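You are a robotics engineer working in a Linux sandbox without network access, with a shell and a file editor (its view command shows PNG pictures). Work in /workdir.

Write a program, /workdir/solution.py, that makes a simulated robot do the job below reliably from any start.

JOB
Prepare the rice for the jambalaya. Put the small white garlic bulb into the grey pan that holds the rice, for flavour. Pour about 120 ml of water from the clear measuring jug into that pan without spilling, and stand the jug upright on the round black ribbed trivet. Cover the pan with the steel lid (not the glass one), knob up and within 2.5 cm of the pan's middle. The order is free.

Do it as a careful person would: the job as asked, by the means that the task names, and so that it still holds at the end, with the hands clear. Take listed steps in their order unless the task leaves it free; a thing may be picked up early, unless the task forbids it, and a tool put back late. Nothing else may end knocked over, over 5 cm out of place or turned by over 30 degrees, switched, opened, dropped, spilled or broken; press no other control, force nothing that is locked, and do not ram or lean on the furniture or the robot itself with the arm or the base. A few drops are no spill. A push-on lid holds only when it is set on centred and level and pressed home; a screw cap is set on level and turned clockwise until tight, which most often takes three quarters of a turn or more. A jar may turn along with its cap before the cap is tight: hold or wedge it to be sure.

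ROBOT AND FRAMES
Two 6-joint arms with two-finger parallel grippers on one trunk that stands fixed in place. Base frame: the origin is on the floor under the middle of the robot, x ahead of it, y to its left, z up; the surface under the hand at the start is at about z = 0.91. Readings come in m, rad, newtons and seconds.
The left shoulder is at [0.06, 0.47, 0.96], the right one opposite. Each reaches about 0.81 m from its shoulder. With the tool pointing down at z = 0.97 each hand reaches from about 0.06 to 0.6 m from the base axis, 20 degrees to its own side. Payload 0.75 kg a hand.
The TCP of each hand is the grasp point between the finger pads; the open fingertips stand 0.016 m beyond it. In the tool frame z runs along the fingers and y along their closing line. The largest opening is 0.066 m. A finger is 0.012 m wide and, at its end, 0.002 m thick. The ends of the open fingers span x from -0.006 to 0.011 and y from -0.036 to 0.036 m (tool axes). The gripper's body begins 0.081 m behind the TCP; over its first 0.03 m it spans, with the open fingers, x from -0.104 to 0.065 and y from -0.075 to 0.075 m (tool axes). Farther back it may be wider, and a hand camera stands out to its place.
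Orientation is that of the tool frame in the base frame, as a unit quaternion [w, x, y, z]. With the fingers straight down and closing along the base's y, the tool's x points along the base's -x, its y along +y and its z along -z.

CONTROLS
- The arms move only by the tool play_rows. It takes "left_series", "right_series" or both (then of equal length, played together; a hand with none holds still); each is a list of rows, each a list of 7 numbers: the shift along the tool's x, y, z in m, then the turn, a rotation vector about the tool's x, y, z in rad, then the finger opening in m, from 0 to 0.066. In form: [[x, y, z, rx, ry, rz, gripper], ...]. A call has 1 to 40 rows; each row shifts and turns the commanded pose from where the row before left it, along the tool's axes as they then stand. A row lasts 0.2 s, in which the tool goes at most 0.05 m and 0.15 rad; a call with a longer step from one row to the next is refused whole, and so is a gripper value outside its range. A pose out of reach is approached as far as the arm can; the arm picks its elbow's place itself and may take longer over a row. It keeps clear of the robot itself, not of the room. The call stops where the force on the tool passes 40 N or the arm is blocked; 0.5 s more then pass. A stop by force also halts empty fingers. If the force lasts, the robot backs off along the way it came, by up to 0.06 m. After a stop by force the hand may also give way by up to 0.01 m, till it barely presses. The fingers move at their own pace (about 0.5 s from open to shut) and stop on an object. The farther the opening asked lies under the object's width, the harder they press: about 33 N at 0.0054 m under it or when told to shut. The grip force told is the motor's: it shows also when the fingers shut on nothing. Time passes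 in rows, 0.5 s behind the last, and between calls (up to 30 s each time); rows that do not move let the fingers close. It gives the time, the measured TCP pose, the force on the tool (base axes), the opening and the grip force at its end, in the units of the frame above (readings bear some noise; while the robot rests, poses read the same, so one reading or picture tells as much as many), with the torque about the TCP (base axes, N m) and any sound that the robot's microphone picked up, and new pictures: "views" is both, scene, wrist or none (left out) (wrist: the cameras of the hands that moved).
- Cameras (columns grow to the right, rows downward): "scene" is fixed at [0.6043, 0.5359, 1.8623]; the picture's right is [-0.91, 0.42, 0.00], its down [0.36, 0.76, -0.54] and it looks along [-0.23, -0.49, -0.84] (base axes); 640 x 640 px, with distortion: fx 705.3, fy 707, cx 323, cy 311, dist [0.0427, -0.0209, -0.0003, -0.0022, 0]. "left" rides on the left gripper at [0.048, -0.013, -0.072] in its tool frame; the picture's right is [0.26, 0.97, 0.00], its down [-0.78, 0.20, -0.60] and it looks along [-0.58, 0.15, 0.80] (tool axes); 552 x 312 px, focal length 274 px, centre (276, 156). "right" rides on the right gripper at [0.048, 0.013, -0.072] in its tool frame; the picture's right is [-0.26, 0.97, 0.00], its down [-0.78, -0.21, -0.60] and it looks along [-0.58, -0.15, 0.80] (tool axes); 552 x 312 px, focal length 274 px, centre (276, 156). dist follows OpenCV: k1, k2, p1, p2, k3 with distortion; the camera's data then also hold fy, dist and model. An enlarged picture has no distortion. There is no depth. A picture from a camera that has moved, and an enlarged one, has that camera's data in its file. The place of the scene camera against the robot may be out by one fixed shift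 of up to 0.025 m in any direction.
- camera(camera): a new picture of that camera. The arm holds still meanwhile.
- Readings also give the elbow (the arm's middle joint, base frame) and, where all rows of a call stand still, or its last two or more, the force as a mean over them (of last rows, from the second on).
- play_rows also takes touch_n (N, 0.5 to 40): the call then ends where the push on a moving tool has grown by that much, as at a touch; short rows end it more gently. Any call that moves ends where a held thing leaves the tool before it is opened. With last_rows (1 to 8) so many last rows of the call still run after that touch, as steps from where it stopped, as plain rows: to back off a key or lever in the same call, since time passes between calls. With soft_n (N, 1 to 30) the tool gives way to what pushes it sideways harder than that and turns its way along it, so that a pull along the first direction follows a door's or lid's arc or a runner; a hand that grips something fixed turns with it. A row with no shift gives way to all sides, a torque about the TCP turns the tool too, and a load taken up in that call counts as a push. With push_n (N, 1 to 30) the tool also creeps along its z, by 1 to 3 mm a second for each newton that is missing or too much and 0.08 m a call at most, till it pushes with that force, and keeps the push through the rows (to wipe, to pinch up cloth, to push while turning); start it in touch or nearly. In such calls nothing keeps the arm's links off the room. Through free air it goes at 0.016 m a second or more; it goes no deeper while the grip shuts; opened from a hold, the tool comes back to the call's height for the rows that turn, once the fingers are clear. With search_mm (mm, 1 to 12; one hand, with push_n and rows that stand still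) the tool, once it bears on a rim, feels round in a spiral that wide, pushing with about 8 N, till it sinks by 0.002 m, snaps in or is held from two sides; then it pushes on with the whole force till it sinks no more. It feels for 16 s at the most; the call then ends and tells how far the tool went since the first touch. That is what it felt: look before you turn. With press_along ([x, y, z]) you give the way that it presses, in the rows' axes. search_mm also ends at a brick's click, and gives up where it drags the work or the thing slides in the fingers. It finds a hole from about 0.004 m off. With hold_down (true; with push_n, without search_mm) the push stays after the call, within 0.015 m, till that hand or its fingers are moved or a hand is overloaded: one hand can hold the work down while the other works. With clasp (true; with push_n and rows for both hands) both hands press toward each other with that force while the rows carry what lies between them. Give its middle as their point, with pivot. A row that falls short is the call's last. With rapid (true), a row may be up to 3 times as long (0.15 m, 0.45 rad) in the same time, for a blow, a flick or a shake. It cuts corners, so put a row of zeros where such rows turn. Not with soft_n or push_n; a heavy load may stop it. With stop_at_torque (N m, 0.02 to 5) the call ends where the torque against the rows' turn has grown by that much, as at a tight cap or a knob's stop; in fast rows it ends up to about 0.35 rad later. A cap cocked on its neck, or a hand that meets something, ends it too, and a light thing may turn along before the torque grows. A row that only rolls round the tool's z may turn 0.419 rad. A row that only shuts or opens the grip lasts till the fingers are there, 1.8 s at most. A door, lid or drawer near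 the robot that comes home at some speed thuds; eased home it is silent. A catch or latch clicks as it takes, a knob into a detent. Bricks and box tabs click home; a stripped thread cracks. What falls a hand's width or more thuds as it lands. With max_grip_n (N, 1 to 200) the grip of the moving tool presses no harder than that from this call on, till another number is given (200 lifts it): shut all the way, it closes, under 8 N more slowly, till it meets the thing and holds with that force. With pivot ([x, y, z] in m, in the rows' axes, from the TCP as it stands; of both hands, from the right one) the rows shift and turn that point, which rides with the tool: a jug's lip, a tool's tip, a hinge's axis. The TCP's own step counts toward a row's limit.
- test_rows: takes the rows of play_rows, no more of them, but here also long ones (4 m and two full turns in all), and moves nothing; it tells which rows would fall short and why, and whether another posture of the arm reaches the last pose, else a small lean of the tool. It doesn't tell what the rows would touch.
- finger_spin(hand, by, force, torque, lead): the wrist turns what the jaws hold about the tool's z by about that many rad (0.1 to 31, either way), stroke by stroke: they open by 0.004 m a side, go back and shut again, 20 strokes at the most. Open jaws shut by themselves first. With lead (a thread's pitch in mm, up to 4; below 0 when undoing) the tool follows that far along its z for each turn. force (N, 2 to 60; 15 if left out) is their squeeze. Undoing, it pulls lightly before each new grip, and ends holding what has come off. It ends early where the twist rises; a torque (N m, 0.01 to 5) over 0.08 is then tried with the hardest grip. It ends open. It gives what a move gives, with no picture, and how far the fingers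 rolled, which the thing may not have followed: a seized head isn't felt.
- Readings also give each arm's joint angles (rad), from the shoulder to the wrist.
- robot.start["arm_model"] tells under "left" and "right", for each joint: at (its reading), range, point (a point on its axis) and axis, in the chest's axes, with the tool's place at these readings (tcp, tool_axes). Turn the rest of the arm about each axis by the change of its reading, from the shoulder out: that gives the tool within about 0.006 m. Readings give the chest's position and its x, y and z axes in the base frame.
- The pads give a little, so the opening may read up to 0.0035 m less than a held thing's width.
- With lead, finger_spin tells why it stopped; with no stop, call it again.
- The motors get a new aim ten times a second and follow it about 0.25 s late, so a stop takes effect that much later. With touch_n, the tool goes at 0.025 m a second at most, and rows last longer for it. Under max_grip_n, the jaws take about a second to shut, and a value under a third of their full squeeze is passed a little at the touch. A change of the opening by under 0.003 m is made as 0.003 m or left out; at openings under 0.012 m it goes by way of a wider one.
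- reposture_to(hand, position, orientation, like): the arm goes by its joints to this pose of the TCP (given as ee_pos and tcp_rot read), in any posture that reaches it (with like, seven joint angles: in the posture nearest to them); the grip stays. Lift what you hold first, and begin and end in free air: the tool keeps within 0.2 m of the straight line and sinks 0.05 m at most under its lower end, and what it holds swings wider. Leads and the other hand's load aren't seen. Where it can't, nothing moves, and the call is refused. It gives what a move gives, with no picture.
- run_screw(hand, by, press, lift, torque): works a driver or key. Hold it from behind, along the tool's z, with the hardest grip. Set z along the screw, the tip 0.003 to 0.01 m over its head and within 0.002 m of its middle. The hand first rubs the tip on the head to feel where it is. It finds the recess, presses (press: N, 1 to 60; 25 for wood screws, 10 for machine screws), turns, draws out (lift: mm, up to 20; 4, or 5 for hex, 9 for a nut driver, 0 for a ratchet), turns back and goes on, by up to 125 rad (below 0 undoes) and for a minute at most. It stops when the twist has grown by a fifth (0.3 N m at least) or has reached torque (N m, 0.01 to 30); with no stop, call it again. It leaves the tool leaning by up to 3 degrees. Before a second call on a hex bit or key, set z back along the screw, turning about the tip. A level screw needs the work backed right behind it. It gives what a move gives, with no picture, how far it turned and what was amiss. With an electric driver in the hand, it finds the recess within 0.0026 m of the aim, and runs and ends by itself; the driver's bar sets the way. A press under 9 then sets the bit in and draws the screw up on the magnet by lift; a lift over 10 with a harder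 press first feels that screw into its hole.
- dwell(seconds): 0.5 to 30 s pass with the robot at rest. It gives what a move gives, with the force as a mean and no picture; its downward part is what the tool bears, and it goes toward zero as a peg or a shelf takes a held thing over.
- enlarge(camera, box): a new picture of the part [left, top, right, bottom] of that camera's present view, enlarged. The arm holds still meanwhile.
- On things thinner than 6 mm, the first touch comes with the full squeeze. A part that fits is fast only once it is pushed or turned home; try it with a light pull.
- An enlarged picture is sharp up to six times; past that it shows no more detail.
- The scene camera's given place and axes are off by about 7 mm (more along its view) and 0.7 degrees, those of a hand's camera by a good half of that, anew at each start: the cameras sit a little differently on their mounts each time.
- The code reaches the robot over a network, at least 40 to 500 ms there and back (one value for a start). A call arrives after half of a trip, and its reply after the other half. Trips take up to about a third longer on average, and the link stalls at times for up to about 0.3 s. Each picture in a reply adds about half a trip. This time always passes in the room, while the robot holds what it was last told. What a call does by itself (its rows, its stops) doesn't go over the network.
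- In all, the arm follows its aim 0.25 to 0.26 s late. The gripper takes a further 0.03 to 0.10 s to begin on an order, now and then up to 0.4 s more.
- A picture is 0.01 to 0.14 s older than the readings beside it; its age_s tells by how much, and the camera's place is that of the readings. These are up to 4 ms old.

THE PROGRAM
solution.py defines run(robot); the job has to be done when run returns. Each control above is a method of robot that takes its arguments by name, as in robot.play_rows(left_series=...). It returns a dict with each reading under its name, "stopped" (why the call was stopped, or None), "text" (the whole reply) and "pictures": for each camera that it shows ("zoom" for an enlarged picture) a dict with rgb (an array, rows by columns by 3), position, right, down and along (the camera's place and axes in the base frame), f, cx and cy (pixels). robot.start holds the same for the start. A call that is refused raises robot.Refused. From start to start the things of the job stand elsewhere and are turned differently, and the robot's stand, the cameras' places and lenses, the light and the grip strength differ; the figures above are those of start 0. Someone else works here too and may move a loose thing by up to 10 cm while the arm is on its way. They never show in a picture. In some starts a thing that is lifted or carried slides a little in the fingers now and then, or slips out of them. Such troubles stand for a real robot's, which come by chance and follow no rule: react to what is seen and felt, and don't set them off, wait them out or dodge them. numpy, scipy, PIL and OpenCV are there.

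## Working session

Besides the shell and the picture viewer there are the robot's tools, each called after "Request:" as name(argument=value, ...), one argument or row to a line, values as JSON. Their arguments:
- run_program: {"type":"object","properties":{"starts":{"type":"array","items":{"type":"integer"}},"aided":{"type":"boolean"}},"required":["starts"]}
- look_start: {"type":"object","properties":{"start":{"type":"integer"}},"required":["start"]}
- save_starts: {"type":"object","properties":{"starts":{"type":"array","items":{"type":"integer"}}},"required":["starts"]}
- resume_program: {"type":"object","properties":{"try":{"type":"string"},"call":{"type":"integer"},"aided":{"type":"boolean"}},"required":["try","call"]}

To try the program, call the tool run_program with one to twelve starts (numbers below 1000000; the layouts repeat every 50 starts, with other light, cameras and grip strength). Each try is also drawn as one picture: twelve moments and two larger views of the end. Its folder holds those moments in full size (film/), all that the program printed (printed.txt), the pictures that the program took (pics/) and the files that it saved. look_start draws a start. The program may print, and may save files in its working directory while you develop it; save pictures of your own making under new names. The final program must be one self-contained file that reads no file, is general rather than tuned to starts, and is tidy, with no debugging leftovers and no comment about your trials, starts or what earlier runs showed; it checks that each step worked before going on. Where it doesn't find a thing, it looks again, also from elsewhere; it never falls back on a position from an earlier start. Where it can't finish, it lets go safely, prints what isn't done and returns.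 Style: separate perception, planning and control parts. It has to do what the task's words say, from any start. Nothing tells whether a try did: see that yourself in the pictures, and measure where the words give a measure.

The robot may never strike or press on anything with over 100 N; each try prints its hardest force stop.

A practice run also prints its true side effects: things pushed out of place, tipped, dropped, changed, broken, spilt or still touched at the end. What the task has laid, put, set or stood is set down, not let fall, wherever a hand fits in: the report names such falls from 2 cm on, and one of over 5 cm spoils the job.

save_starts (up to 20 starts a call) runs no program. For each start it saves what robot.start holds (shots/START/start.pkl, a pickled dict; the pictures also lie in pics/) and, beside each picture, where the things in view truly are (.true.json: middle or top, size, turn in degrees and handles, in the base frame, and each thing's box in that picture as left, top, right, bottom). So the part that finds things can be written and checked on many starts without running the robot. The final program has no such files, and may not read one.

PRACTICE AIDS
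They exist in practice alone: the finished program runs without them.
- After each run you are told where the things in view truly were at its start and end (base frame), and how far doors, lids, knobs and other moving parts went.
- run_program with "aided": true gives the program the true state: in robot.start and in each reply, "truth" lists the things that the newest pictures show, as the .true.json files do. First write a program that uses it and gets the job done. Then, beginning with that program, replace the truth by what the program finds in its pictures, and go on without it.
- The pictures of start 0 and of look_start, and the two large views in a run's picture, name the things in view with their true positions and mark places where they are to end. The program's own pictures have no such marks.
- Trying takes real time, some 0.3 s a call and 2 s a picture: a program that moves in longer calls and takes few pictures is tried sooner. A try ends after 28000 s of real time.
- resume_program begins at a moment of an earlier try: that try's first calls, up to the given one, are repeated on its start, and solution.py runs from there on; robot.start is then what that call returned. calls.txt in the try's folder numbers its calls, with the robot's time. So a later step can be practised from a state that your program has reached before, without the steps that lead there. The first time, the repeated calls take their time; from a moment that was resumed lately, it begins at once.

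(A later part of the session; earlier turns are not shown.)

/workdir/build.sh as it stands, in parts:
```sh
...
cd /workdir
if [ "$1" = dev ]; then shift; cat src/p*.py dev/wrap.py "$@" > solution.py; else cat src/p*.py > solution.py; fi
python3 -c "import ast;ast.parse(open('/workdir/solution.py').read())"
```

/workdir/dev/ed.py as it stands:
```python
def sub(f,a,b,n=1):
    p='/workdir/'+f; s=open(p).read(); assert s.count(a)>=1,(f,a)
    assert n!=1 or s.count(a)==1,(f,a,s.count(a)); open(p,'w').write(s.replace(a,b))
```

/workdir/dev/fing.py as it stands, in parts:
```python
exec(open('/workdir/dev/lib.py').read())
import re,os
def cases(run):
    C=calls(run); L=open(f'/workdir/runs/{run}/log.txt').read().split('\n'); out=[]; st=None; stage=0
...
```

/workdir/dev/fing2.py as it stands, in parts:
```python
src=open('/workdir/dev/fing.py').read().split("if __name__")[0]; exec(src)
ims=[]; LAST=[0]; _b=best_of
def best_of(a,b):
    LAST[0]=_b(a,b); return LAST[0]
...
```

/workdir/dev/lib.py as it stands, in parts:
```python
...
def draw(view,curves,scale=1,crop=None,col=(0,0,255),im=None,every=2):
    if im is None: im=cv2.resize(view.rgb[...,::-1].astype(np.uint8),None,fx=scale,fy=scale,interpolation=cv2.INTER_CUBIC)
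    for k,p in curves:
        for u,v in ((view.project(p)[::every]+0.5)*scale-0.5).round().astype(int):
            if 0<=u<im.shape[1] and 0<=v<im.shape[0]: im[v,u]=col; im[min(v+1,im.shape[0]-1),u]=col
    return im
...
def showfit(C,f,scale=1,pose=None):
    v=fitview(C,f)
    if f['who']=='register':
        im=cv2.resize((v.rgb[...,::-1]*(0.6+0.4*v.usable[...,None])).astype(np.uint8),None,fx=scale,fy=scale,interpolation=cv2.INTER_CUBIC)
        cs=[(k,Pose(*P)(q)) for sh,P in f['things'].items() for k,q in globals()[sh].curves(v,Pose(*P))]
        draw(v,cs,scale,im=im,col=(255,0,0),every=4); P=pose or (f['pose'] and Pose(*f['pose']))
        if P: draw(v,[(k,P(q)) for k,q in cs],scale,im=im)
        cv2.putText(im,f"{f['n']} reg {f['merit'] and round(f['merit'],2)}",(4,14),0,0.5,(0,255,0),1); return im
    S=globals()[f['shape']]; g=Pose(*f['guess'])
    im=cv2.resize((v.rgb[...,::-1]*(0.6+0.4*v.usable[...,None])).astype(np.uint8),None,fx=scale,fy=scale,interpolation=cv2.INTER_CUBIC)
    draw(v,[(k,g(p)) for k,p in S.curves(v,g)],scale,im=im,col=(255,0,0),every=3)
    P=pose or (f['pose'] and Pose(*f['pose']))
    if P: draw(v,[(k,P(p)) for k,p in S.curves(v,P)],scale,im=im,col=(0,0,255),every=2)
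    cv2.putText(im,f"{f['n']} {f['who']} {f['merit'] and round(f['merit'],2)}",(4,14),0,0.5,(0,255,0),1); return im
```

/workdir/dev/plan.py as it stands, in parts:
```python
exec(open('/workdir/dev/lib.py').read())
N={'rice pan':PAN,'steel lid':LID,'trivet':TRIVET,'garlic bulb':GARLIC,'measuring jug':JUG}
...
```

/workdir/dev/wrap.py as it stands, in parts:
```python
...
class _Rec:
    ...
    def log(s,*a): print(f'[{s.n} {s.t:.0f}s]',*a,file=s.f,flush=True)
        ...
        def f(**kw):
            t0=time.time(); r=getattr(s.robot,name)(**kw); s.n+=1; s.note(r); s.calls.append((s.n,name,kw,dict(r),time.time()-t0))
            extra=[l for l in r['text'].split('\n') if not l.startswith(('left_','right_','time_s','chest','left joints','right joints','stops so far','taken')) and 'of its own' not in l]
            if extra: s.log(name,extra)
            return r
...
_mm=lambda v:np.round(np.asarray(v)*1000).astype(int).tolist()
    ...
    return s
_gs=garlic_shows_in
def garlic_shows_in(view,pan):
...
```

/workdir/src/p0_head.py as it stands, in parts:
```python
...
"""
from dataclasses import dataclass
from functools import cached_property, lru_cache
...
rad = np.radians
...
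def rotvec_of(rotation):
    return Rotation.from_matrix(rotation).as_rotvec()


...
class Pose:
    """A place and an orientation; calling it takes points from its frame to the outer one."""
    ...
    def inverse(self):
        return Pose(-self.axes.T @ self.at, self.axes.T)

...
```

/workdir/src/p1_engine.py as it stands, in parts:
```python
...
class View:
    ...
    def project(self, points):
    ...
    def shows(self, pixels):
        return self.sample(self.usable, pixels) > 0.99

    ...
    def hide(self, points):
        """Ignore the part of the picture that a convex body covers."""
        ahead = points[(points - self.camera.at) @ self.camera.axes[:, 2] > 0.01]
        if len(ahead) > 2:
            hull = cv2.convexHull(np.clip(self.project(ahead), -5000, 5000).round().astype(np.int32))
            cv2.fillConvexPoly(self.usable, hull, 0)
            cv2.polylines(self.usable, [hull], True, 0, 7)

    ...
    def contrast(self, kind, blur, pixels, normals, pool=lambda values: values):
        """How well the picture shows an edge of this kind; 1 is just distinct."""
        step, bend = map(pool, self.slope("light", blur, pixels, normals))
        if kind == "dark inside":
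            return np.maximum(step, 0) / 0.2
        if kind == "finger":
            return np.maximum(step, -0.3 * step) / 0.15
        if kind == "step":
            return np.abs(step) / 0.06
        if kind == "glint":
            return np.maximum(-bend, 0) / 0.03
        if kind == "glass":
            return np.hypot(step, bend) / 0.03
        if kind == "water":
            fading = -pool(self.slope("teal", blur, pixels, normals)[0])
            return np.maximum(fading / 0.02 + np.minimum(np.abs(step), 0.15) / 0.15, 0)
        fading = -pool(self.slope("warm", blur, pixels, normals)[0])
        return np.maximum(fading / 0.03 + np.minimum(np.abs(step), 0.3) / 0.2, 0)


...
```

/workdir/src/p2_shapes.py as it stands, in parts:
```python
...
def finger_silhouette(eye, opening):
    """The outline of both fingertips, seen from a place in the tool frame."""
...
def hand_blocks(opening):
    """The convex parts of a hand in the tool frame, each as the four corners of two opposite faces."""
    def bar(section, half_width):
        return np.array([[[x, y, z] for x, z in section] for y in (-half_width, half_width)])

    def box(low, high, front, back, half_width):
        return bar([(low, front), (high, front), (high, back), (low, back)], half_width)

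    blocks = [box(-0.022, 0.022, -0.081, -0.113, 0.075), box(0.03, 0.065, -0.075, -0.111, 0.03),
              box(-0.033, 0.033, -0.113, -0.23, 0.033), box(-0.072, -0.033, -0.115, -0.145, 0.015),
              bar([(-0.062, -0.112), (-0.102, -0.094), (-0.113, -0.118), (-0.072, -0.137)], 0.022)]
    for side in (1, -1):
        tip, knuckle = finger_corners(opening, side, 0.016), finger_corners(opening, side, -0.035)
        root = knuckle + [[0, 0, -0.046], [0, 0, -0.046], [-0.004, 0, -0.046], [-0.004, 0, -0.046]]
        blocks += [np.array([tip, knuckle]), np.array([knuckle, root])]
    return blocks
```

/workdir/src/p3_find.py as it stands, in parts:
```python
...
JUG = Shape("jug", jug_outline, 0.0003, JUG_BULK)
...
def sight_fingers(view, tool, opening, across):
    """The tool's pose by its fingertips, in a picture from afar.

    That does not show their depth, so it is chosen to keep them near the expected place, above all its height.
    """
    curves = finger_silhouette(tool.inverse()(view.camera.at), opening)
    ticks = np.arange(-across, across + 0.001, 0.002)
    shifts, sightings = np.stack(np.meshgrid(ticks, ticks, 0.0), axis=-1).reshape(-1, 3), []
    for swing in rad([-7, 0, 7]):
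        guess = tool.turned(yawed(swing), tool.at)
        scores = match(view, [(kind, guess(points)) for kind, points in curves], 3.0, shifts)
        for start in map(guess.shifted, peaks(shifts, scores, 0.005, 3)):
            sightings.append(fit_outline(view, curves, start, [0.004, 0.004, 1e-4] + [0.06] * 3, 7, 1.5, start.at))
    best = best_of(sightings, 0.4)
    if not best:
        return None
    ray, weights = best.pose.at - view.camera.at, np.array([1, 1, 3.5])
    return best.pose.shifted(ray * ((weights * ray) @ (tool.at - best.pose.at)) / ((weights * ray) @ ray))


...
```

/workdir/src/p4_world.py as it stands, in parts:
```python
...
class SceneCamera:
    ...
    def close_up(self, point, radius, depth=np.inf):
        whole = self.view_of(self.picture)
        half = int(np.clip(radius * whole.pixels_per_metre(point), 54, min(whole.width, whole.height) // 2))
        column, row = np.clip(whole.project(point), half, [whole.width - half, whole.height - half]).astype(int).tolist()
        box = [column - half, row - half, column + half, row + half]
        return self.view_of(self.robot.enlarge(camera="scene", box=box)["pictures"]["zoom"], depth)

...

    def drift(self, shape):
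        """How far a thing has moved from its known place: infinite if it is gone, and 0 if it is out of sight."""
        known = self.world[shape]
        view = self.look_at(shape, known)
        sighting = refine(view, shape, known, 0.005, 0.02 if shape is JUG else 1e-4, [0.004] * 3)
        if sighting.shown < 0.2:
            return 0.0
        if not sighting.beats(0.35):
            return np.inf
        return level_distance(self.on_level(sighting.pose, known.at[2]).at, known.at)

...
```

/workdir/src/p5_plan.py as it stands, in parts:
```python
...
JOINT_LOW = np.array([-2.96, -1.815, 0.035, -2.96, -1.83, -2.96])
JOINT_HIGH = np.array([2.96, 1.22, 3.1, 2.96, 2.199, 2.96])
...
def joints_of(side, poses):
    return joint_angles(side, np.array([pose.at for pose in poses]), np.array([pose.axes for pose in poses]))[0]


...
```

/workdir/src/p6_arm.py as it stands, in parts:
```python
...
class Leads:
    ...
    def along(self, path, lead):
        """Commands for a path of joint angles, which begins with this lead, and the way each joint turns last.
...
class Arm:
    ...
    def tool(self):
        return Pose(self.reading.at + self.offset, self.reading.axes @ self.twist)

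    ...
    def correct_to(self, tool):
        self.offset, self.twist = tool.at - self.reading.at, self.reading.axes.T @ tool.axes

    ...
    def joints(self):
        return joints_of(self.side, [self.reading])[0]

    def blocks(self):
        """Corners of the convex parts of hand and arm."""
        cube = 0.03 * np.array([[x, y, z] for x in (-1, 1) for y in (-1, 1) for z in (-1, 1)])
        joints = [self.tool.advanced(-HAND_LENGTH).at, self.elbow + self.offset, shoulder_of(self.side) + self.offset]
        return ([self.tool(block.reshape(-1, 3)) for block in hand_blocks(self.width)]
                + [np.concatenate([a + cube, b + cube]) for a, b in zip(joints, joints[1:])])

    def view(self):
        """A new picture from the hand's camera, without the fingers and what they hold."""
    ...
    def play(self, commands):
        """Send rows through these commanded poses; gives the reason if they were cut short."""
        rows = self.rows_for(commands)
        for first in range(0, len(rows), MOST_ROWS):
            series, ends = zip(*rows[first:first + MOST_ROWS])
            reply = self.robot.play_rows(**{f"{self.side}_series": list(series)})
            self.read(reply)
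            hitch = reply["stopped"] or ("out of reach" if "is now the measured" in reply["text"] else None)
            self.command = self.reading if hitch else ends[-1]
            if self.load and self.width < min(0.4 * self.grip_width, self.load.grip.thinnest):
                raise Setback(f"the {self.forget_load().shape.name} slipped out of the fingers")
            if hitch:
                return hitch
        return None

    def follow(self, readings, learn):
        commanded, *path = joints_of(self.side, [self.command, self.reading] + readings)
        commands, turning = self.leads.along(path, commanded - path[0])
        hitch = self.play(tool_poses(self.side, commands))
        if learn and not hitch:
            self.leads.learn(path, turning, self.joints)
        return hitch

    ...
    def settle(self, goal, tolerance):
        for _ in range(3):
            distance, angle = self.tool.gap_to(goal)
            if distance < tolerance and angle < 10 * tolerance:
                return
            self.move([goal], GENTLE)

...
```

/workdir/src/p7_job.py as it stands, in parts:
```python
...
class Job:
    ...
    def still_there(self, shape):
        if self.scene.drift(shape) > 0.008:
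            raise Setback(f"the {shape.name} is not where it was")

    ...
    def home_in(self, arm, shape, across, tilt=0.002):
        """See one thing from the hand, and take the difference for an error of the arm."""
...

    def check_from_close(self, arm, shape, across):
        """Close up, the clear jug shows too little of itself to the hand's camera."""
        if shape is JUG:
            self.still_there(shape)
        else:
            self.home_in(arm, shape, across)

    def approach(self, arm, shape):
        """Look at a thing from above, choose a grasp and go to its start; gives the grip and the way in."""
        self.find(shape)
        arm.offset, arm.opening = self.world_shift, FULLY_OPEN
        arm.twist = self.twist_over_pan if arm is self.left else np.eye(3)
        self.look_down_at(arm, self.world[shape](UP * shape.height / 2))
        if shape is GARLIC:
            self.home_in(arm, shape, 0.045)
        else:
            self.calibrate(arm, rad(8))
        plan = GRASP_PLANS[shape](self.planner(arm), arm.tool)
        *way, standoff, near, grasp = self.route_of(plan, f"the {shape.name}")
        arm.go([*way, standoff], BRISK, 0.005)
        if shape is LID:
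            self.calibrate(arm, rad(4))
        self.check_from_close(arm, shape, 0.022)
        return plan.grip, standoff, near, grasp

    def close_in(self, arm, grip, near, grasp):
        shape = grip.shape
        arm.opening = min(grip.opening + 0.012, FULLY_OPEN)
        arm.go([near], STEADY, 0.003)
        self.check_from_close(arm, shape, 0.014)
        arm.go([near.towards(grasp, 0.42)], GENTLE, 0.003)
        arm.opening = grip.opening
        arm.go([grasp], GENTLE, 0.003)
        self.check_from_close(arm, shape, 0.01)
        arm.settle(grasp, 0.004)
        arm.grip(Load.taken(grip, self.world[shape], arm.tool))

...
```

View /workdir/pics/a.png

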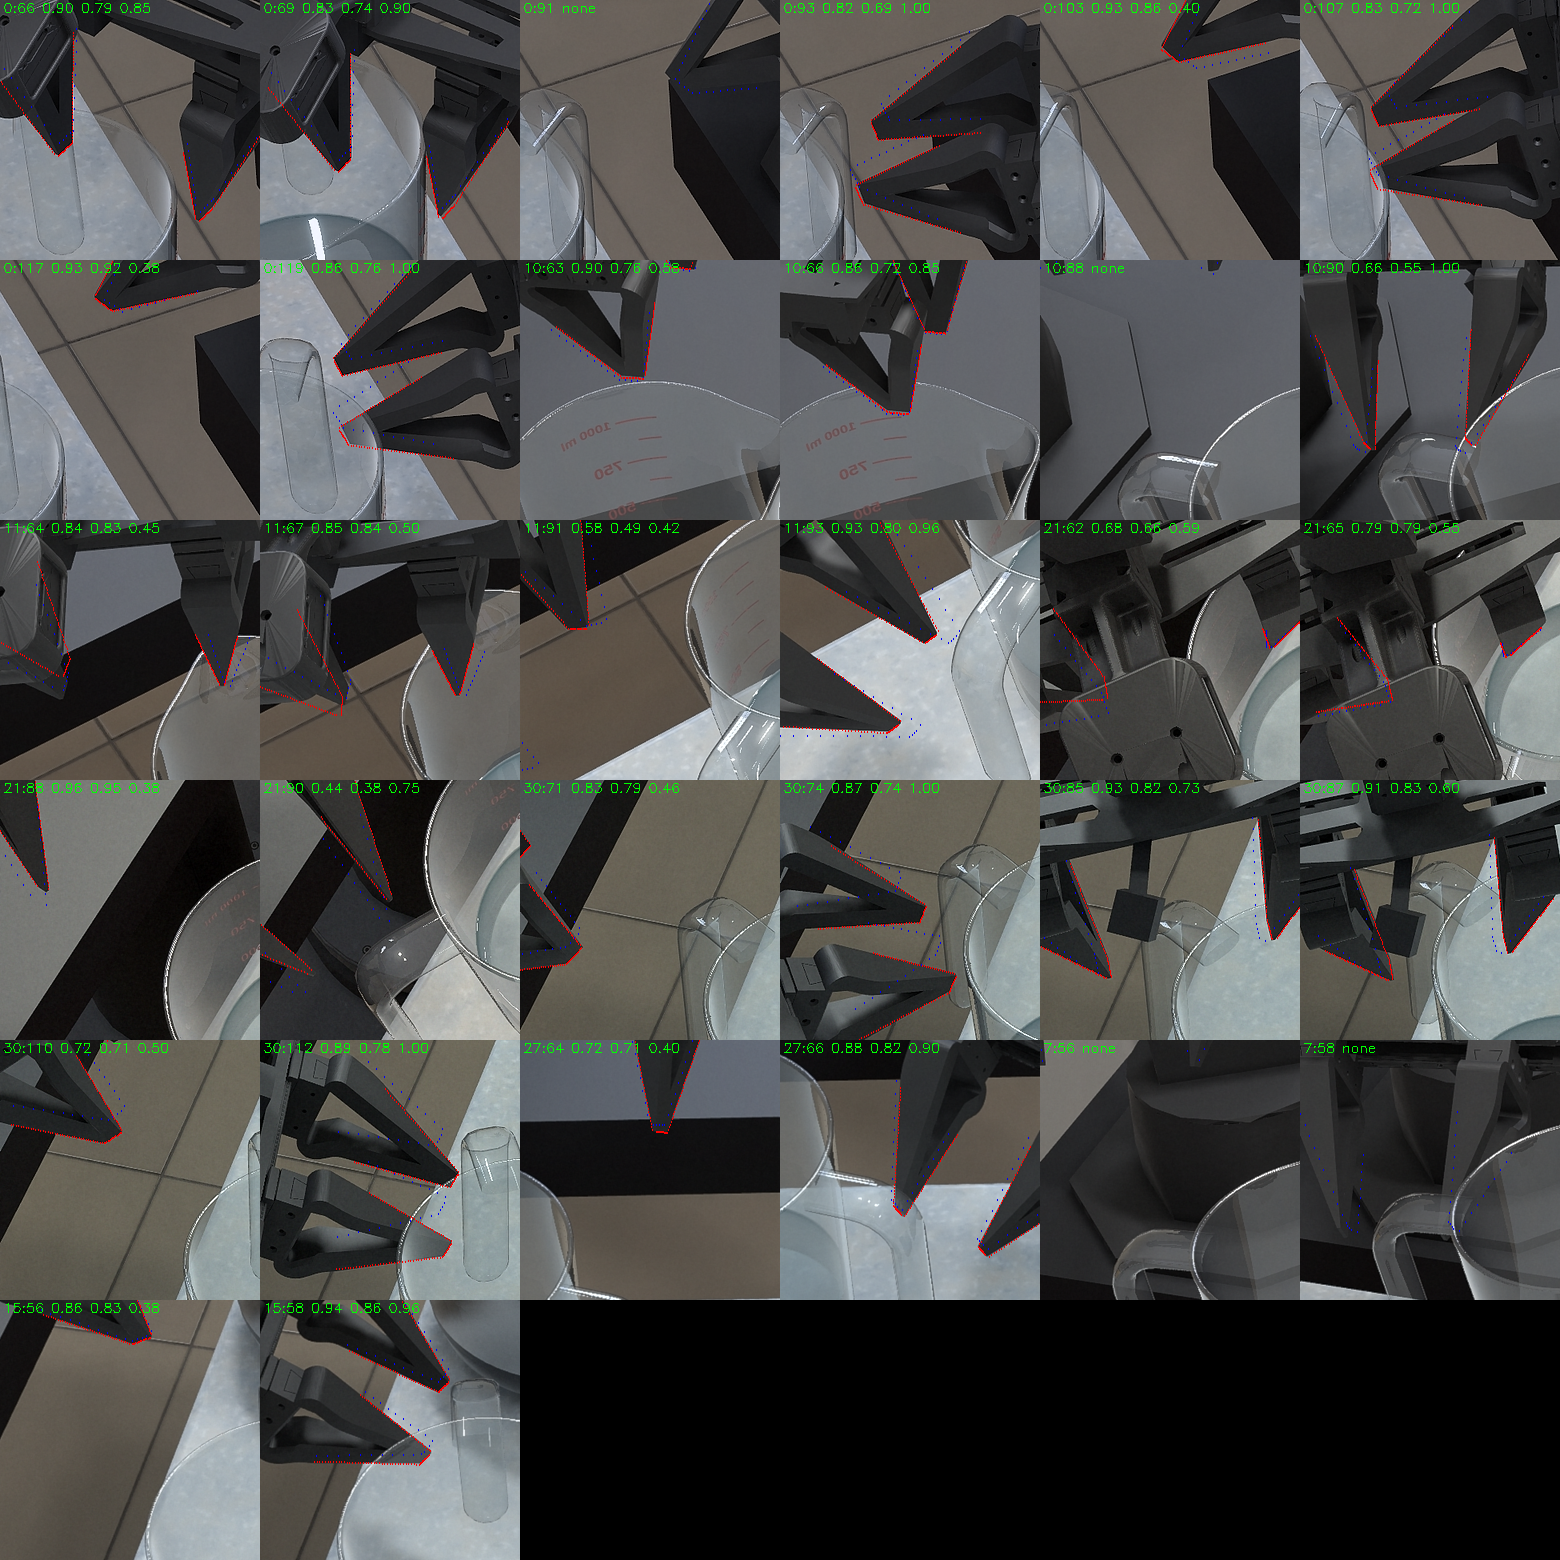

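```bash
cd /workdir; python3 - <<'EOF'
import sys; sys.path.insert(0,'/workdir/dev')
from ed import sub
sub('src/p3_find.py','''    ticks = np.arange(-across, across + 0.001, 0.002)
    shifts, sightings = np.stack(np.meshgrid(ticks, ticks, 0.0), axis=-1).reshape(-1, 3), []
    for swing in rad([-7, 0, 7]):
''','''    both_show = np.concatenate([view.shows(view.project(tool(points))) for _, points in curves]).mean() > 0.7
    spread = [0.004, 0.004, 1e-4] + [0.06 if both_show else 0.015] * 3
    ticks = np.arange(-across, across + 0.001, 0.002)
    shifts, sightings = np.stack(np.meshgrid(ticks, ticks, 0.0), axis=-1).reshape(-1, 3), []
    for swing in rad([-7, 0, 7] if both_show else [0]):
''')
sub('src/p3_find.py','''start, [0.004, 0.004, 1e-4] + [0.06] * 3, 7, 1.5, start.at))
    best = best_of(sightings, 0.4)''','''start, spread, 7, 1.5, start.at))
    best = best_of(sightings, 0.45)''')
sub('src/p1_engine.py','np.maximum(step, -0.3 * step) / 0.15','np.maximum(step, -0.7 * step) / 0.11')
EOF
python3 dev/fing2.py 6 "(2,)" 018_start0 018_start10 018_start11 018_start21 018_start30 018_start27 017_start7 017_start15 $(cd runs; ls -d 017_start* 016_start* | grep -v -e start7 -e start15) 2>&1 | tail -30
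```

```text
018_start0 69 2 0.88 0.76 0.90 world [ 3.  4. -2.] tool [-5.  2.  2.] [0.4 1.2 0.4] 0.3s
018_start0 93 2 0.88 0.74 1.00 world [ 4.  7. -3.] tool [ 3.  8. -1.] [ 0.2 -5.3  9.3] 0.2s
018_start0 107 2 0.88 0.76 1.00 world [ 6.  5. -2.] tool [1. 7. 3.] [ 1.4 -5.7  9.9] 0.2s
018_start0 119 2 0.93 0.78 1.00 world [ 3.  7. -3.] tool [2. 8. 1.] [-2.1 -3.9  7.9] 0.2s
018_start10 66 2 0.90 0.75 0.85 world [-0.  1.  0.] tool [-0.  1. -0.] [-1.2  0.2  0.3] 0.2s
018_start10 90 2 0.74 0.62 1.00 world [-2.  4.  0.] tool [ 1.  3. -3.] [ 1.2 -0.7  3. ] 0.2s
018_start11 67 2 0.96 0.78 0.45 world [-1. -3.  0.] tool [-1. -3. -0.] [ 1.4 -0.8 -0.3] 0.1s
018_start11 93 2 0.97 0.81 0.96 world [-6. -6.  1.] tool [ 4. -1. -7.] [-7.1  1.5  1.4] 0.2s
018_start21 65 2 0.86 0.77 0.52 world [ 0.  0. -0.] tool [0. 0. 0.] [ 0.1 -1.1 -0.7] 0.2s
018_start21 90 2 0.75 0.73 0.75 world [-3.  9.  1.] tool [ 1.  7. -6.] [-0.7  0.4  4.1] 0.4s
018_start30 74 2 0.92 0.77 1.00 world [ 13. -13.  -4.] tool [  4. -18.   3.] [-0.4  0.8 -6.8] 0.2s
018_start30 87 2 0.67 0.60 0.54 world [4. 2. 0.] tool [-0. -5.  0.] [-0.   0.6 -0.1] 0.1s
018_start30 112 2 0.93 0.82 1.00 world [ 11. -18.  -6.] tool [  4. -20.   6.] [-1.5  2.4 -6.6] 0.2s
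018_start27 66 2 0.92 0.86 0.90 world [ 4.  1. -1.] tool [-0.  3.  3.] [ 0.3 -0.  -1.6] 0.2s
017_start7 58 2 0.45 0.38 0.94 world [ 5. -3. -1.] tool [-1. -4.  4.] [-0.9  0.5 -3.1] 0.3s
017_start15 58 2 0.97 0.88 0.96 world [ 1. -5. -1.] tool [ 1. -5.  1.] [-0.7  1.9 -1.6] 0.3s
016_start0 57 2 0.94 0.82 0.96 world [17.  7. -4.] tool [-5. 11. 15.] [-3.  -1.8  6.8] 0.4s
016_start0 70 2 0.98 0.88 0.92 world [ 2.  4. -1.] tool [0. 4. 2.] [0.4 0.1 4.6] 0.3s
016_start27 59 2 0.83 0.78 0.83 world [-1.  1.  0.] tool [-0.  0. -1.] [ 1.6  1.2 -1. ] 0.2s
017_start0 58 2 0.95 0.84 0.92 world [ 4.  2. -1.] tool [-1.  3.  4.] [-1.3 -3.8  6.9] 0.2s
017_start27 57 2 0.91 0.85 0.85 world [ 3.  1. -1.] tool [0. 3. 2.] [ 0.5  0.2 -1.7] 0.2s
```

View /workdir/pics/a.png

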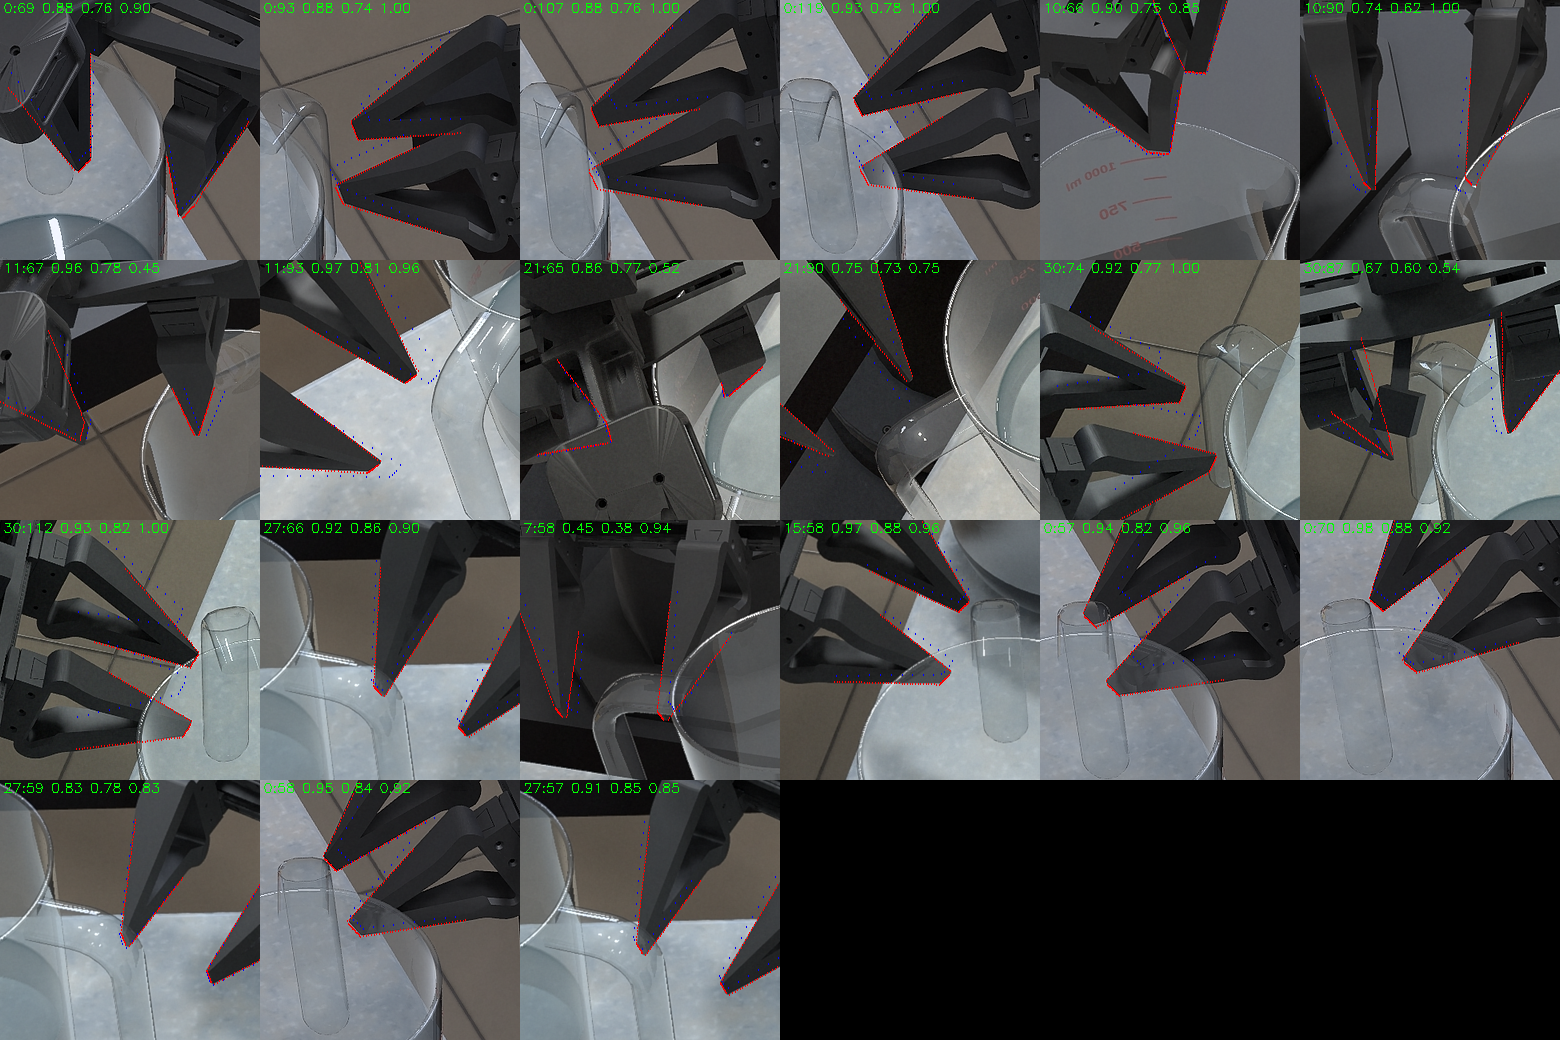

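```bash
cd /workdir; python3 - <<'EOF'
import sys; sys.path.insert(0,'/workdir/dev')
from ed import sub
# blocks: fingers last four
sub('src/p2_shapes.py','''    """The convex parts of a hand in the tool frame, each as the four corners of two opposite faces."""''','''    """The convex parts of a hand in the tool frame, fingers last, each as the four corners of two opposite faces."""''')
sub('src/p6_arm.py','''        """Corners of the convex parts of hand and arm."""''','''        """Corners of the convex parts of arm and hand; the last four are the fingers'."""''')
sub('src/p6_arm.py','''        return ([self.tool(block.reshape(-1, 3)) for block in hand_blocks(self.width)]
                + [np.concatenate([a + cube, b + cube]) for a, b in zip(joints, joints[1:])])''','''        return ([np.concatenate([a + cube, b + cube]) for a, b in zip(joints, joints[1:])]
                + [self.tool(block.reshape(-1, 3)) for block in hand_blocks(self.width)])''')
sub('src/p4_world.py','''    def drift(self, shape):''','''    def sight_tool(self, arm):
        """The pose of an empty hand as its fingertips show it, or None."""
        view = self.close_up(arm.tool.at, 0.14, depth=0)
        for block in arm.blocks()[:-4]:
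            view.hide(block)
        return sight_fingers(view, arm.tool, arm.width, 0.028)

    def drift(self, shape):''')
sub('src/p7_job.py','''    def check_from_close(self, arm, shape, across):
        """Close up, the clear jug shows too little of itself to the hand's camera."""
        if shape is JUG:
            self.still_there(shape)
        else:
            self.home_in(arm, shape, across)
''','''    def aim(self, arm, shape, across):
        """Correct the arm near a thing. The clear jug shows too little of itself there to the hand's camera."""
        if shape is JUG:
            self.still_there(shape)
            arm.correct_to(self.scene.sight_tool(arm) or arm.tool)
        else:
            self.home_in(arm, shape, across)
''')
sub('src/p7_job.py','self.check_from_close(arm, shape, 0.022)','self.aim(arm, shape, 0.022)')
sub('src/p7_job.py','''        self.check_from_close(arm, shape, 0.014)
''','''        self.aim(arm, shape, 0.014)
        arm.settle(near, 0.005)
''')
sub('src/p7_job.py','''        self.check_from_close(arm, shape, 0.01)
        arm.settle(grasp, 0.004)
''','''        if shape is JUG:
            self.still_there(shape)
        else:
            self.home_in(arm, shape, 0.01)
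            arm.settle(grasp, 0.004)
''')
# joint limits and rows that fall short
sub('src/p6_arm.py','''            hitch = reply["stopped"] or ("out of reach" if "is now the measured" in reply["text"] else None)
            self.command = self.reading if hitch else ends[-1]
''','''            short = re.search(r"out of reach.*?row (\\d+)", reply["text"])
            reset = reply["stopped"] or "is now the measured" in reply["text"]
            self.command = self.reading if reset else ends[int(short[1]) - 1 if short else -1]
            hitch = reply["stopped"] or ((short or reset) and "out of reach")
''')
sub('src/p0_head.py','from dataclasses import','import re\nfrom dataclasses import')
sub('src/p6_arm.py','''        commanded, *path = joints_of(self.side, [self.command, self.reading] + readings)
''','''        commanded, present, *ahead = joints_of(self.side, [self.command, self.reading] + readings)
        path = [present, *np.clip(ahead, JOINT_LOW + 0.04, JOINT_HIGH - 0.04)]
''')
sub('src/p6_arm.py','self.leads.along(path, commanded - path[0])','self.leads.along(path, commanded - present)')
sub('dev/wrap.py','_gs=garlic_shows_in','''_sf=sight_fingers
def sight_fingers(view,tool,opening,across):
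    P=_sf(view,tool,opening,across)
    _R.fits.append(dict(n=_R.n,who='fingers',shape=None,cam=(view.camera.at,view.camera.axes),usable=view.usable>0,guess=(tool.at,tool.axes),opening=opening,pose=P and (P.at,P.axes),merit=None))
    _R.log('fingers',P and f'in tool {_mm(tool.inverse()(P.at))} turn {np.degrees(rotvec_of(tool.axes.T@P.axes)).round(1)}'); return P
_gs=garlic_shows_in''')
sub('dev/lib.py',"    S=globals()[f['shape']];","""    if f['who']=='fingers':
        g=Pose(*f['guess']); cs=finger_silhouette(g.inverse()(v.camera.at),f['opening'])
        im=cv2.resize((v.rgb[...,::-1]*(0.6+0.4*v.usable[...,None])).astype(np.uint8),None,fx=scale,fy=scale,interpolation=cv2.INTER_CUBIC)
        draw(v,[(k,g(p)) for k,p in cs],scale,im=im,col=(255,0,0),every=3)
        if f['pose']: draw(v,[(k,Pose(*f['pose'])(p)) for k,p in cs],scale,im=im,every=1)
        cv2.putText(im,f"{f['n']} fingers",(4,14),0,0.5,(0,255,0),1); return im
    S=globals()[f['shape']];""")
EOF
grep -h -o "out of reach.*\|[^']*is now the measured[^']*" runs/01[4-8]*/log.txt | sed 's/[0-9.]\+/N/g' | sort | uniq -c | cut -c1-330; cat dev/plan.py; python3 dev/fj.py 018_start27 right 70 100; sed -n '/plan the jug/,$p' runs/018_start27/log.txt | cut -c1-170
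```

```text
      3 [N Ns] PRINT Stopping, because the right arm did not get through: stopped in row N (right hand): the force on the tool passed its limit at N N (the readings are from after the stop); the commanded pose is now the measured oneN Not done: pour the water and stand the jug on the trivet, cover the panN
      2 [N Ns] PRINT The right arm stays where it is, because the right arm did not get through: stopped in row N (right hand): the force on the tool passed its limit at N N (the readings are from after the stop); the commanded pose is now the measured oneN
      1 [N Ns] PRINT Trying again, because the left arm did not get through: stopped in row N (left hand): the force on the tool passed its limit at N N (the readings are from after the stop); the commanded pose is now the measured oneN
      9 [N Ns] PRINT Trying again, because the right arm did not get through: stopped in row N (right hand): the force on the tool passed its limit at N N (the readings are from after the stop); the commanded pose is now the measured oneN
     26 out of reach, approached as far as the arm can: row N (row N: joint N at its end (N is at the shoulder); short by N m and N rad)']
      2 out of reach, approached as far as the arm can: row N (row N: the arm can't take that pose from this posture; short by N m and N rad)"]
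      7 stopped in row N (left hand): the force on the tool passed its limit at N N (the readings are from after the stop); the commanded pose is now the measured one
      2 stopped in row N (left hand): the held thing left the tool; the commanded pose is now the measured one
     72 stopped in row N (right hand): the force on the tool passed its limit at N N (the readings are from after the stop); the commanded pose is now the measured one
      4 the right arm did not get through: stopped in row N (right hand): the force on the tool passed its limit at N N (the readings are from after the stop); the commanded pose is now the measured one
exec(open('/workdir/dev/lib.py').read())
N={'rice pan':PAN,'steel lid':LID,'trivet':TRIVET,'garlic bulb':GARLIC,'measuring jug':JUG}
def world_of(T):
    w=World(); w.water=320
    for n,sh in N.items(): w.poses[sh]=true_pose(T,n)
    for n,t in T.items():
        if n not in N and n!='lid': w.clutter.append(Cylinder(*t['centre'][:2],t['size'][0]/2,t['foot_top_z'][1]-COUNTER))
    return w
deg=lambda a:int(round(np.degrees(a)))
def hl(p): return f'h{deg(bearing(p.axes[:,1])-np.pi/2)} l{deg(np.arccos(-p.axes[2,2]))}'
if __name__=='__main__' and len(sys.argv)>2:
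  for s in range(int(sys.argv[2]),int(sys.argv[3])):
    d,T=shot(s); w=world_of(T); eye=np.array(d['pictures']['scene']['position']); o=f'{s}:'; t0=time.time()
    L=Planner('left',np.zeros(3),np.eye(3),w,eye); R=Planner('right',np.zeros(3),np.eye(3),w,eye)
    if 'g' in sys.argv[1]:
        p=L.garlic_grasp(parking_pose('left')); o+=f' G {p.cost:.1f}'
        if p.route:
            g=p.route[-1]; ld=Load.taken(AROUND_GARLIC,w[GARLIC],g); q=L.into_pan(g,ld); o+=f' {hl(g)} in {q.cost:.1f}'
            if q.route: b=q.route[-1]; o+=f' {hl(b)} fall {((b@ld.in_tool)(UP*GARLIC_WAIST)[2]-0.917-0.019)*1000:.0f} off {level_distance(b.at,w[PAN].at)*1000:.0f}'
    if 'l' in sys.argv[1]:
        p=L.lid_grasp(parking_pose('left')); o+=f' L {p.cost:.1f}'
        if p.route: o+=' '+hl(p.route[-1])
    if 'j' in sys.argv[1]:
        p=R.jug_grasp(parking_pose('right')); o+=f' J yaw {deg(w[JUG].yaw)} {p.cost:.1f}'
        if p.grip is BY_HANDLE:
            g=p.route[-1]; ld=Load.taken(BY_HANDLE,w[JUG],g); q=R.pour(g,ld); u=R.set_down(q.route[-1],ld,w.jug_seat)
            o+=f' {hl(g)} pour {deg((q.route[-1]@ld.in_tool).yaw)} {q.cost:.1f} triv {u.cost:.1f}'
        if p.grip is BY_RIM:
            g=p.route[-1]; ld=Load.taken(BY_RIM,w[JUG],g); q=R.restand(g.shifted(UP*0.04),ld,R.handy_stands(w[JUG].at)); j=(q.route[-1]@ld.in_tool).shifted(-UP*HOVER)
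            o+=f' RIM {hl(g)} to {((j.at-w[JUG].at)*1000).round()} {deg(j.yaw)} {q.cost:.1f}'; w.poses[JUG]=j; p=R.jug_grasp(parking_pose('right')); o+=f' then {p.cost:.1f} {p.grip is BY_HANDLE}'
    print(o,f'{time.time()-t0:.1f}s',flush=True)
71 192 1 [ 0.532 -0.166  1.007] q [ 0.91  0.62  0.    1.27 -1.28  1.35  1.8 ] span 0.520 F [-13.1, -17.3, -0.1] T [0.13, 0.32, 0.23] 
72 195 12 [ 0.532 -0.165  1.04 ] q [ 0.91  0.59  0.    1.2  -1.25  1.39  1.72] span 0.530 F [3.1, 3.7, -12.9] T [0.39, -0.44, 0.26] 
75 205 40 [ 0.509 -0.12   1.162] q [ 0.99  0.52  0.    0.92 -1.2   1.4   1.35] span 0.566 F [9.1, 13.3, -5.3] T [0.52, 0.06, -0.26] 
76 214 40 [0.44  0.016 1.159] q [ 1.15  0.44  0.    1.08 -1.15  0.96  1.22] span 0.547 F [5.2, 14.8, -6.7] T [0.31, -0.08, -0.3] 
77 223 40 [0.382 0.118 1.169] q [ 1.2   0.51  0.    0.94 -0.84  0.63  0.8 ] span 0.564 F [-2.5, -4.9, -0.9] T [0.2, 0.42, -0.26] 
78 231 40 [0.358 0.175 1.153] q [ 1.21  0.65  0.    0.75 -0.48  0.54  0.42] span 0.583 F [-5.7, -20.2, -9.8] T [0.58, 0.3, 0.21] 
79 233 7 [0.364 0.195 1.105] q [ 1.2   0.74  0.    0.76 -0.57  0.44  0.52] span 0.582 F [-1.7, -4.1, 1.3] T [0.1, 0.54, -0.13] 
81 239 20 [0.367 0.195 1.101] q [ 1.21  0.74  0.    0.79 -0.65  0.42  0.59] span 0.579 F [3.6, 12.0, 1.6] T [0.07, 0.52, -0.2] 
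82 242 11 [0.366 0.195 1.102] q [ 1.21  0.74  0.    0.79 -0.66  0.41  0.59] span 0.579 F [6.1, 18.1, 2.1] T [0.1, 0.54, -0.2] 
83 245 11 [0.365 0.196 1.098] q [ 1.21  0.74  0.    0.8  -0.67  0.4   0.59] span 0.578 F [6.9, 25.4, 0.2] T [0.09, 0.55, -0.19] 
84 247 8 [0.366 0.195 1.1  ] q [ 1.21  0.73  0.    0.79 -0.67  0.42  0.6 ] span 0.579 F [2.3, 3.8, -11.7] T [0.51, 0.18, 0.2] 
86 252 31 [0.423 0.163 1.15 ] q [1.04 0.72 0.   0.65 0.09 0.47 0.31] span 0.590 F [5.0, 7.5, 2.5] T [0.18, 0.3, 0.02] stopped in row 15 
87 253 35 [0.42  0.164 1.146] q [1.04 0.72 0.   0.66 0.1  0.48 0.31] span 0.590 F [-10.4, -18.7, -9.8] T [0.54, 0.08, -0.02] stopped in row 3 (
88 255 39 [0.42  0.164 1.149] q [1.04 0.72 0.   0.66 0.1  0.47 0.32] span 0.590 F [-4.7, -7.8, -5.7] T [0.55, 0.07, -0.03] stopped in row 4 (
89 256 39 [0.42  0.165 1.144] q [1.04 0.72 0.   0.67 0.11 0.47 0.32] span 0.589 F [-7.0, -13.9, -7.5] T [0.55, 0.09, 0.04] stopped in row 3 (
90 257 23 [0.419 0.165 1.141] q [1.04 0.72 0.   0.67 0.11 0.47 0.31] span 0.589 F [-7.4, -11.9, -7.1] T [0.45, -0.1, -0.02] stopped in row 5 (
91 259 28 [0.419 0.165 1.139] q [1.04 0.72 0.   0.67 0.11 0.48 0.31] span 0.589 F [-5.7, -11.1, -6.5] T [0.53, 0.04, -0.02] stopped in row 4 (
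92 260 29 [0.418 0.165 1.135] q [1.04 0.72 0.   0.68 0.12 0.48 0.31] span 0.588 F [-4.3, -9.3, -5.4] T [0.54, 0.09, -0.01] stopped in row 3 (
93 261 29 [0.418 0.165 1.134] q [1.04 0.72 0.   0.68 0.12 0.48 0.31] span 0.588 F [-3.7, -5.9, -4.5] T [0.47, -0.1, -0.03] stopped in row 3 (
95 263 40 [0.418 0.165 1.131] q [1.04 0.72 0.   0.69 0.12 0.48 0.31] span 0.588 F [-1.1, -3.9, -2.2] T [0.31, 0.09, -0.02] stopped in row 4 (
96 264 40 [0.418 0.165 1.129] q [1.04 0.72 0.   0.69 0.12 0.48 0.31] span 0.587 F [-17.7, -29.7, -14.2] T [0.4, -0.13, -0.02] stopped in row 4 (
97 265 40 [0.418 0.166 1.124] q [1.04 0.72 0.   0.71 0.12 0.46 0.31] span 0.586 F [5.9, 7.3, 1.9] T [-0.04, 0.22, 0.08] stopped in row 3 (
98 267 40 [0.417 0.166 1.122] q [1.04 0.72 0.   0.71 0.13 0.47 0.3 ] span 0.586 F [-10.8, -16.4, -8.0] T [0.51, -0.03, -0.05] stopped in row 5 (
100 268 40 [0.416 0.167 1.123] q [1.04 0.72 0.   0.71 0.14 0.46 0.3 ] span 0.586 F [-1.4, -2.6, -2.9] T [0.44, 0.14, 0.03] stopped in row 4 (
[62 168s] plan the jug 3.38 [ 0.5297 -0.2121  1.0067] heading -30 lean 69
[63 179s] settle right left [-1, 2, 3] 1.1deg q2 [-22, 2] offset [-1, -46, 1] twist [-0.4  1.3  2.1]
[64 179s] drift jug sup 0.93/0.82/1.00 shift [-3, -1, -3] turn [-0.2 -0.  -0.1] tilt 0.2 true [-3, -45, -3] t0 y-0
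[65 185s] settle right left [-1, 0, 1] 0.3deg q2 [-22, -2] offset [-1, -46, 1] twist [-0.4  1.3  2.1]
[66 185s] drift jug sup 0.93/0.82/1.00 shift [-3, -1, -4] turn [-0.2 -0.  -0.1] tilt 0.2 true [-3, -46, -4] t0 y-0
[68 188s] settle right left [0, 0, 2] 0.5deg q2 [-22, -2] offset [-1, -46, 1] twist [-0.4  1.3  2.1]
[69 190s] settle right left [0, -1, -2] 0.3deg q2 [-22, -2] offset [-1, -46, 1] twist [-0.4  1.3  2.1]
[70 190s] drift jug sup 0.93/0.82/0.89 shift [-3, -1, -3] turn [-0.2 -0.  -0.1] tilt 0.2 true [-3, -46, -3] t0 y-0
[70 190s] settle right left [0, -1, -2] 0.3deg q2 [-22, -2] offset [-1, -46, 1] twist [-0.4  1.3  2.1]
[71 192s] grip jug rim=False width 0.0066 truth [0.497, -0.239, 0.983]
[73 195s] sight_held jug sup 0.84/0.71/0.81 shift [-5, 4, -5] turn [ 0.1  0.  -2.3] tilt 5.0 true [-5, -39, 5] t5 y-0
[74 195s] confirm pan sup 0.95/0.86/1.00 shift [0, 0, 0] turn [-0. -0.  0.] tilt 0.0 true [1, -41, 0] t0
[74 195s] plan the side of the pan 1.69 [0.3634 0.1504 1.1034] heading 56 lean 72
[79 233s] settle right left [2, 0, 2] 1.4deg q2 [-49, -15] offset [-3, -45, -4] twist [-0.4  1.3  2.1]
[80 233s] sight_held jug sup 0.81/0.69/1.00 shift [1, 0, -4] turn [-1.3  1.1  0.8] tilt 2.5 true [-6, -42, 0] t3 y0
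[84 247s] settle right left [-1, -1, 11] 1.2deg q2 [-65, -45] offset [-3, -45, -8] twist [-0.4  1.3  2.1]
[85 247s] sight_held jug sup 0.82/0.71/1.00 shift [0, 0, 1] turn [ 0.1 -0.1 -0.1] tilt 1.0 true [-4, -42, -2] t1 y-0
[85 247s] water 326.9 keeps at 59.28
[86 252s] play_rows ['stopped in row 15 (right hand): the force on the tool passed its limit at 40 N (the readings are from after the stop); the commanded pose is now the
[87 253s] play_rows ['stopped in row 3 (right hand): the force on the tool passed its limit at 40 N (the readings are from after the stop); the commanded pose is now the 
[88 255s] play_rows ['stopped in row 4 (right hand): the force on the tool passed its limit at 40 N (the readings are from after the stop); the commanded pose is now the 
[89 256s] play_rows ['stopped in row 3 (right hand): the force on the tool passed its limit at 40 N (the readings are from after the stop); the commanded pose is now the 
[90 257s] play_rows ['stopped in row 5 (right hand): the force on the tool passed its limit at 40 N (the readings are from after the stop); the commanded pose is now the 
[91 259s] play_rows ['stopped in row 4 (right hand): the force on the tool passed its limit at 40 N (the readings are from after the stop); the commanded pose is now the 
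[92 260s] play_rows ['stopped in row 3 (right hand): the force on the tool passed its limit at 40 N (the readings are from after the stop); the commanded pose is now the 
[93 261s] play_rows ['stopped in row 3 (right hand): the force on the tool passed its limit at 40 N (the readings are from after the stop); the commanded pose is now the 
[93 261s] tip raised Setback('the right arm did not get through: stopped in row 3 (right hand): the force on the tool passed its limit at 40 N (the readings are from afte
[93 261s] PRINT Trying again, because the right arm did not get through: stopped in row 3 (right hand): the force on the tool passed its limit at 40 N (the readings are f
[94 261s] confirm pan sup 0.95/0.86/1.00 shift [0, 0, 0] turn [-0. -0. -0.] tilt 0.0 true [1, -41, 0] t0
[94 261s] plan the side of the pan 1.71 [0.3634 0.1504 1.1034] heading 55 lean 74
[95 263s] play_rows ['stopped in row 4 (right hand): the force on the tool passed its limit at 40 N (the readings are from after the stop); the commanded pose is now the 
[96 264s] play_rows ['stopped in row 4 (right hand): the force on the tool passed its limit at 40 N (the readings are from after the stop); the commanded pose is now the 
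[97 265s] play_rows ['stopped in row 3 (right hand): the force on the tool passed its limit at 40 N (the readings are from after the stop); the commanded pose is now the 
[98 267s] play_rows ['stopped in row 5 (right hand): the force on the tool passed its limit at 40 N (the readings are from after the stop); the commanded pose is now the 
[98 267s] PRINT Trying again, because the right arm did not get through: stopped in row 5 (right hand): the force on the tool passed its limit at 40 N (the readings are f
[99 267s] confirm pan sup 0.95/0.86/1.00 shift [0, 0, 0] turn [-0. -0. -0.] tilt 0.0 true [1, -42, 0] t0
[99 267s] plan the side of the pan 1.72 [0.3634 0.1504 1.1034] heading 55 lean 74
[100 268s] play_rows ['stopped in row 4 (right hand): the force on the tool passed its limit at 40 N (the readings are from after the stop); the commanded pose is now the
[101 270s] play_rows ['stopped in row 3 (right hand): the force on the tool passed its limit at 40 N (the readings are from after the stop); the commanded pose is now the
[102 272s] play_rows ['stopped in row 7 (right hand): the force on the tool passed its limit at 40 N (the readings are from after the stop); the commanded pose is now the
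[103 273s] play_rows ['stopped in row 4 (right hand): the force on the tool passed its limit at 40 N (the readings are from after the stop); the commanded pose is now the
[103 273s] PRINT Stopping, because the right arm did not get through: stopped in row 4 (right hand): the force on the tool passed its limit at 40 N (the readings are from
[103 273s] plan the place for the jug 0.26 [ 0.5276 -0.2102  1.0489] heading -17 lean 74
[104 274s] play_rows ['stopped in row 3 (right hand): the force on the tool passed its limit at 40 N (the readings are from after the stop); the commanded pose is now the
[105 275s] play_rows ['stopped in row 4 (right hand): the force on the tool passed its limit at 40 N (the readings are from after the stop); the commanded pose is now the
[106 277s] play_rows ['stopped in row 4 (right hand): the force on the tool passed its limit at 40 N (the readings are from after the stop); the commanded pose is now the
[107 278s] play_rows ['stopped in row 4 (right hand): the force on the tool passed its limit at 40 N (the readings are from after the stop); the commanded pose is now the
[107 278s] PRINT The right arm stays where it is, because the right arm did not get through: stopped in row 4 (right hand): the force on the tool passed its limit at 40 N
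```

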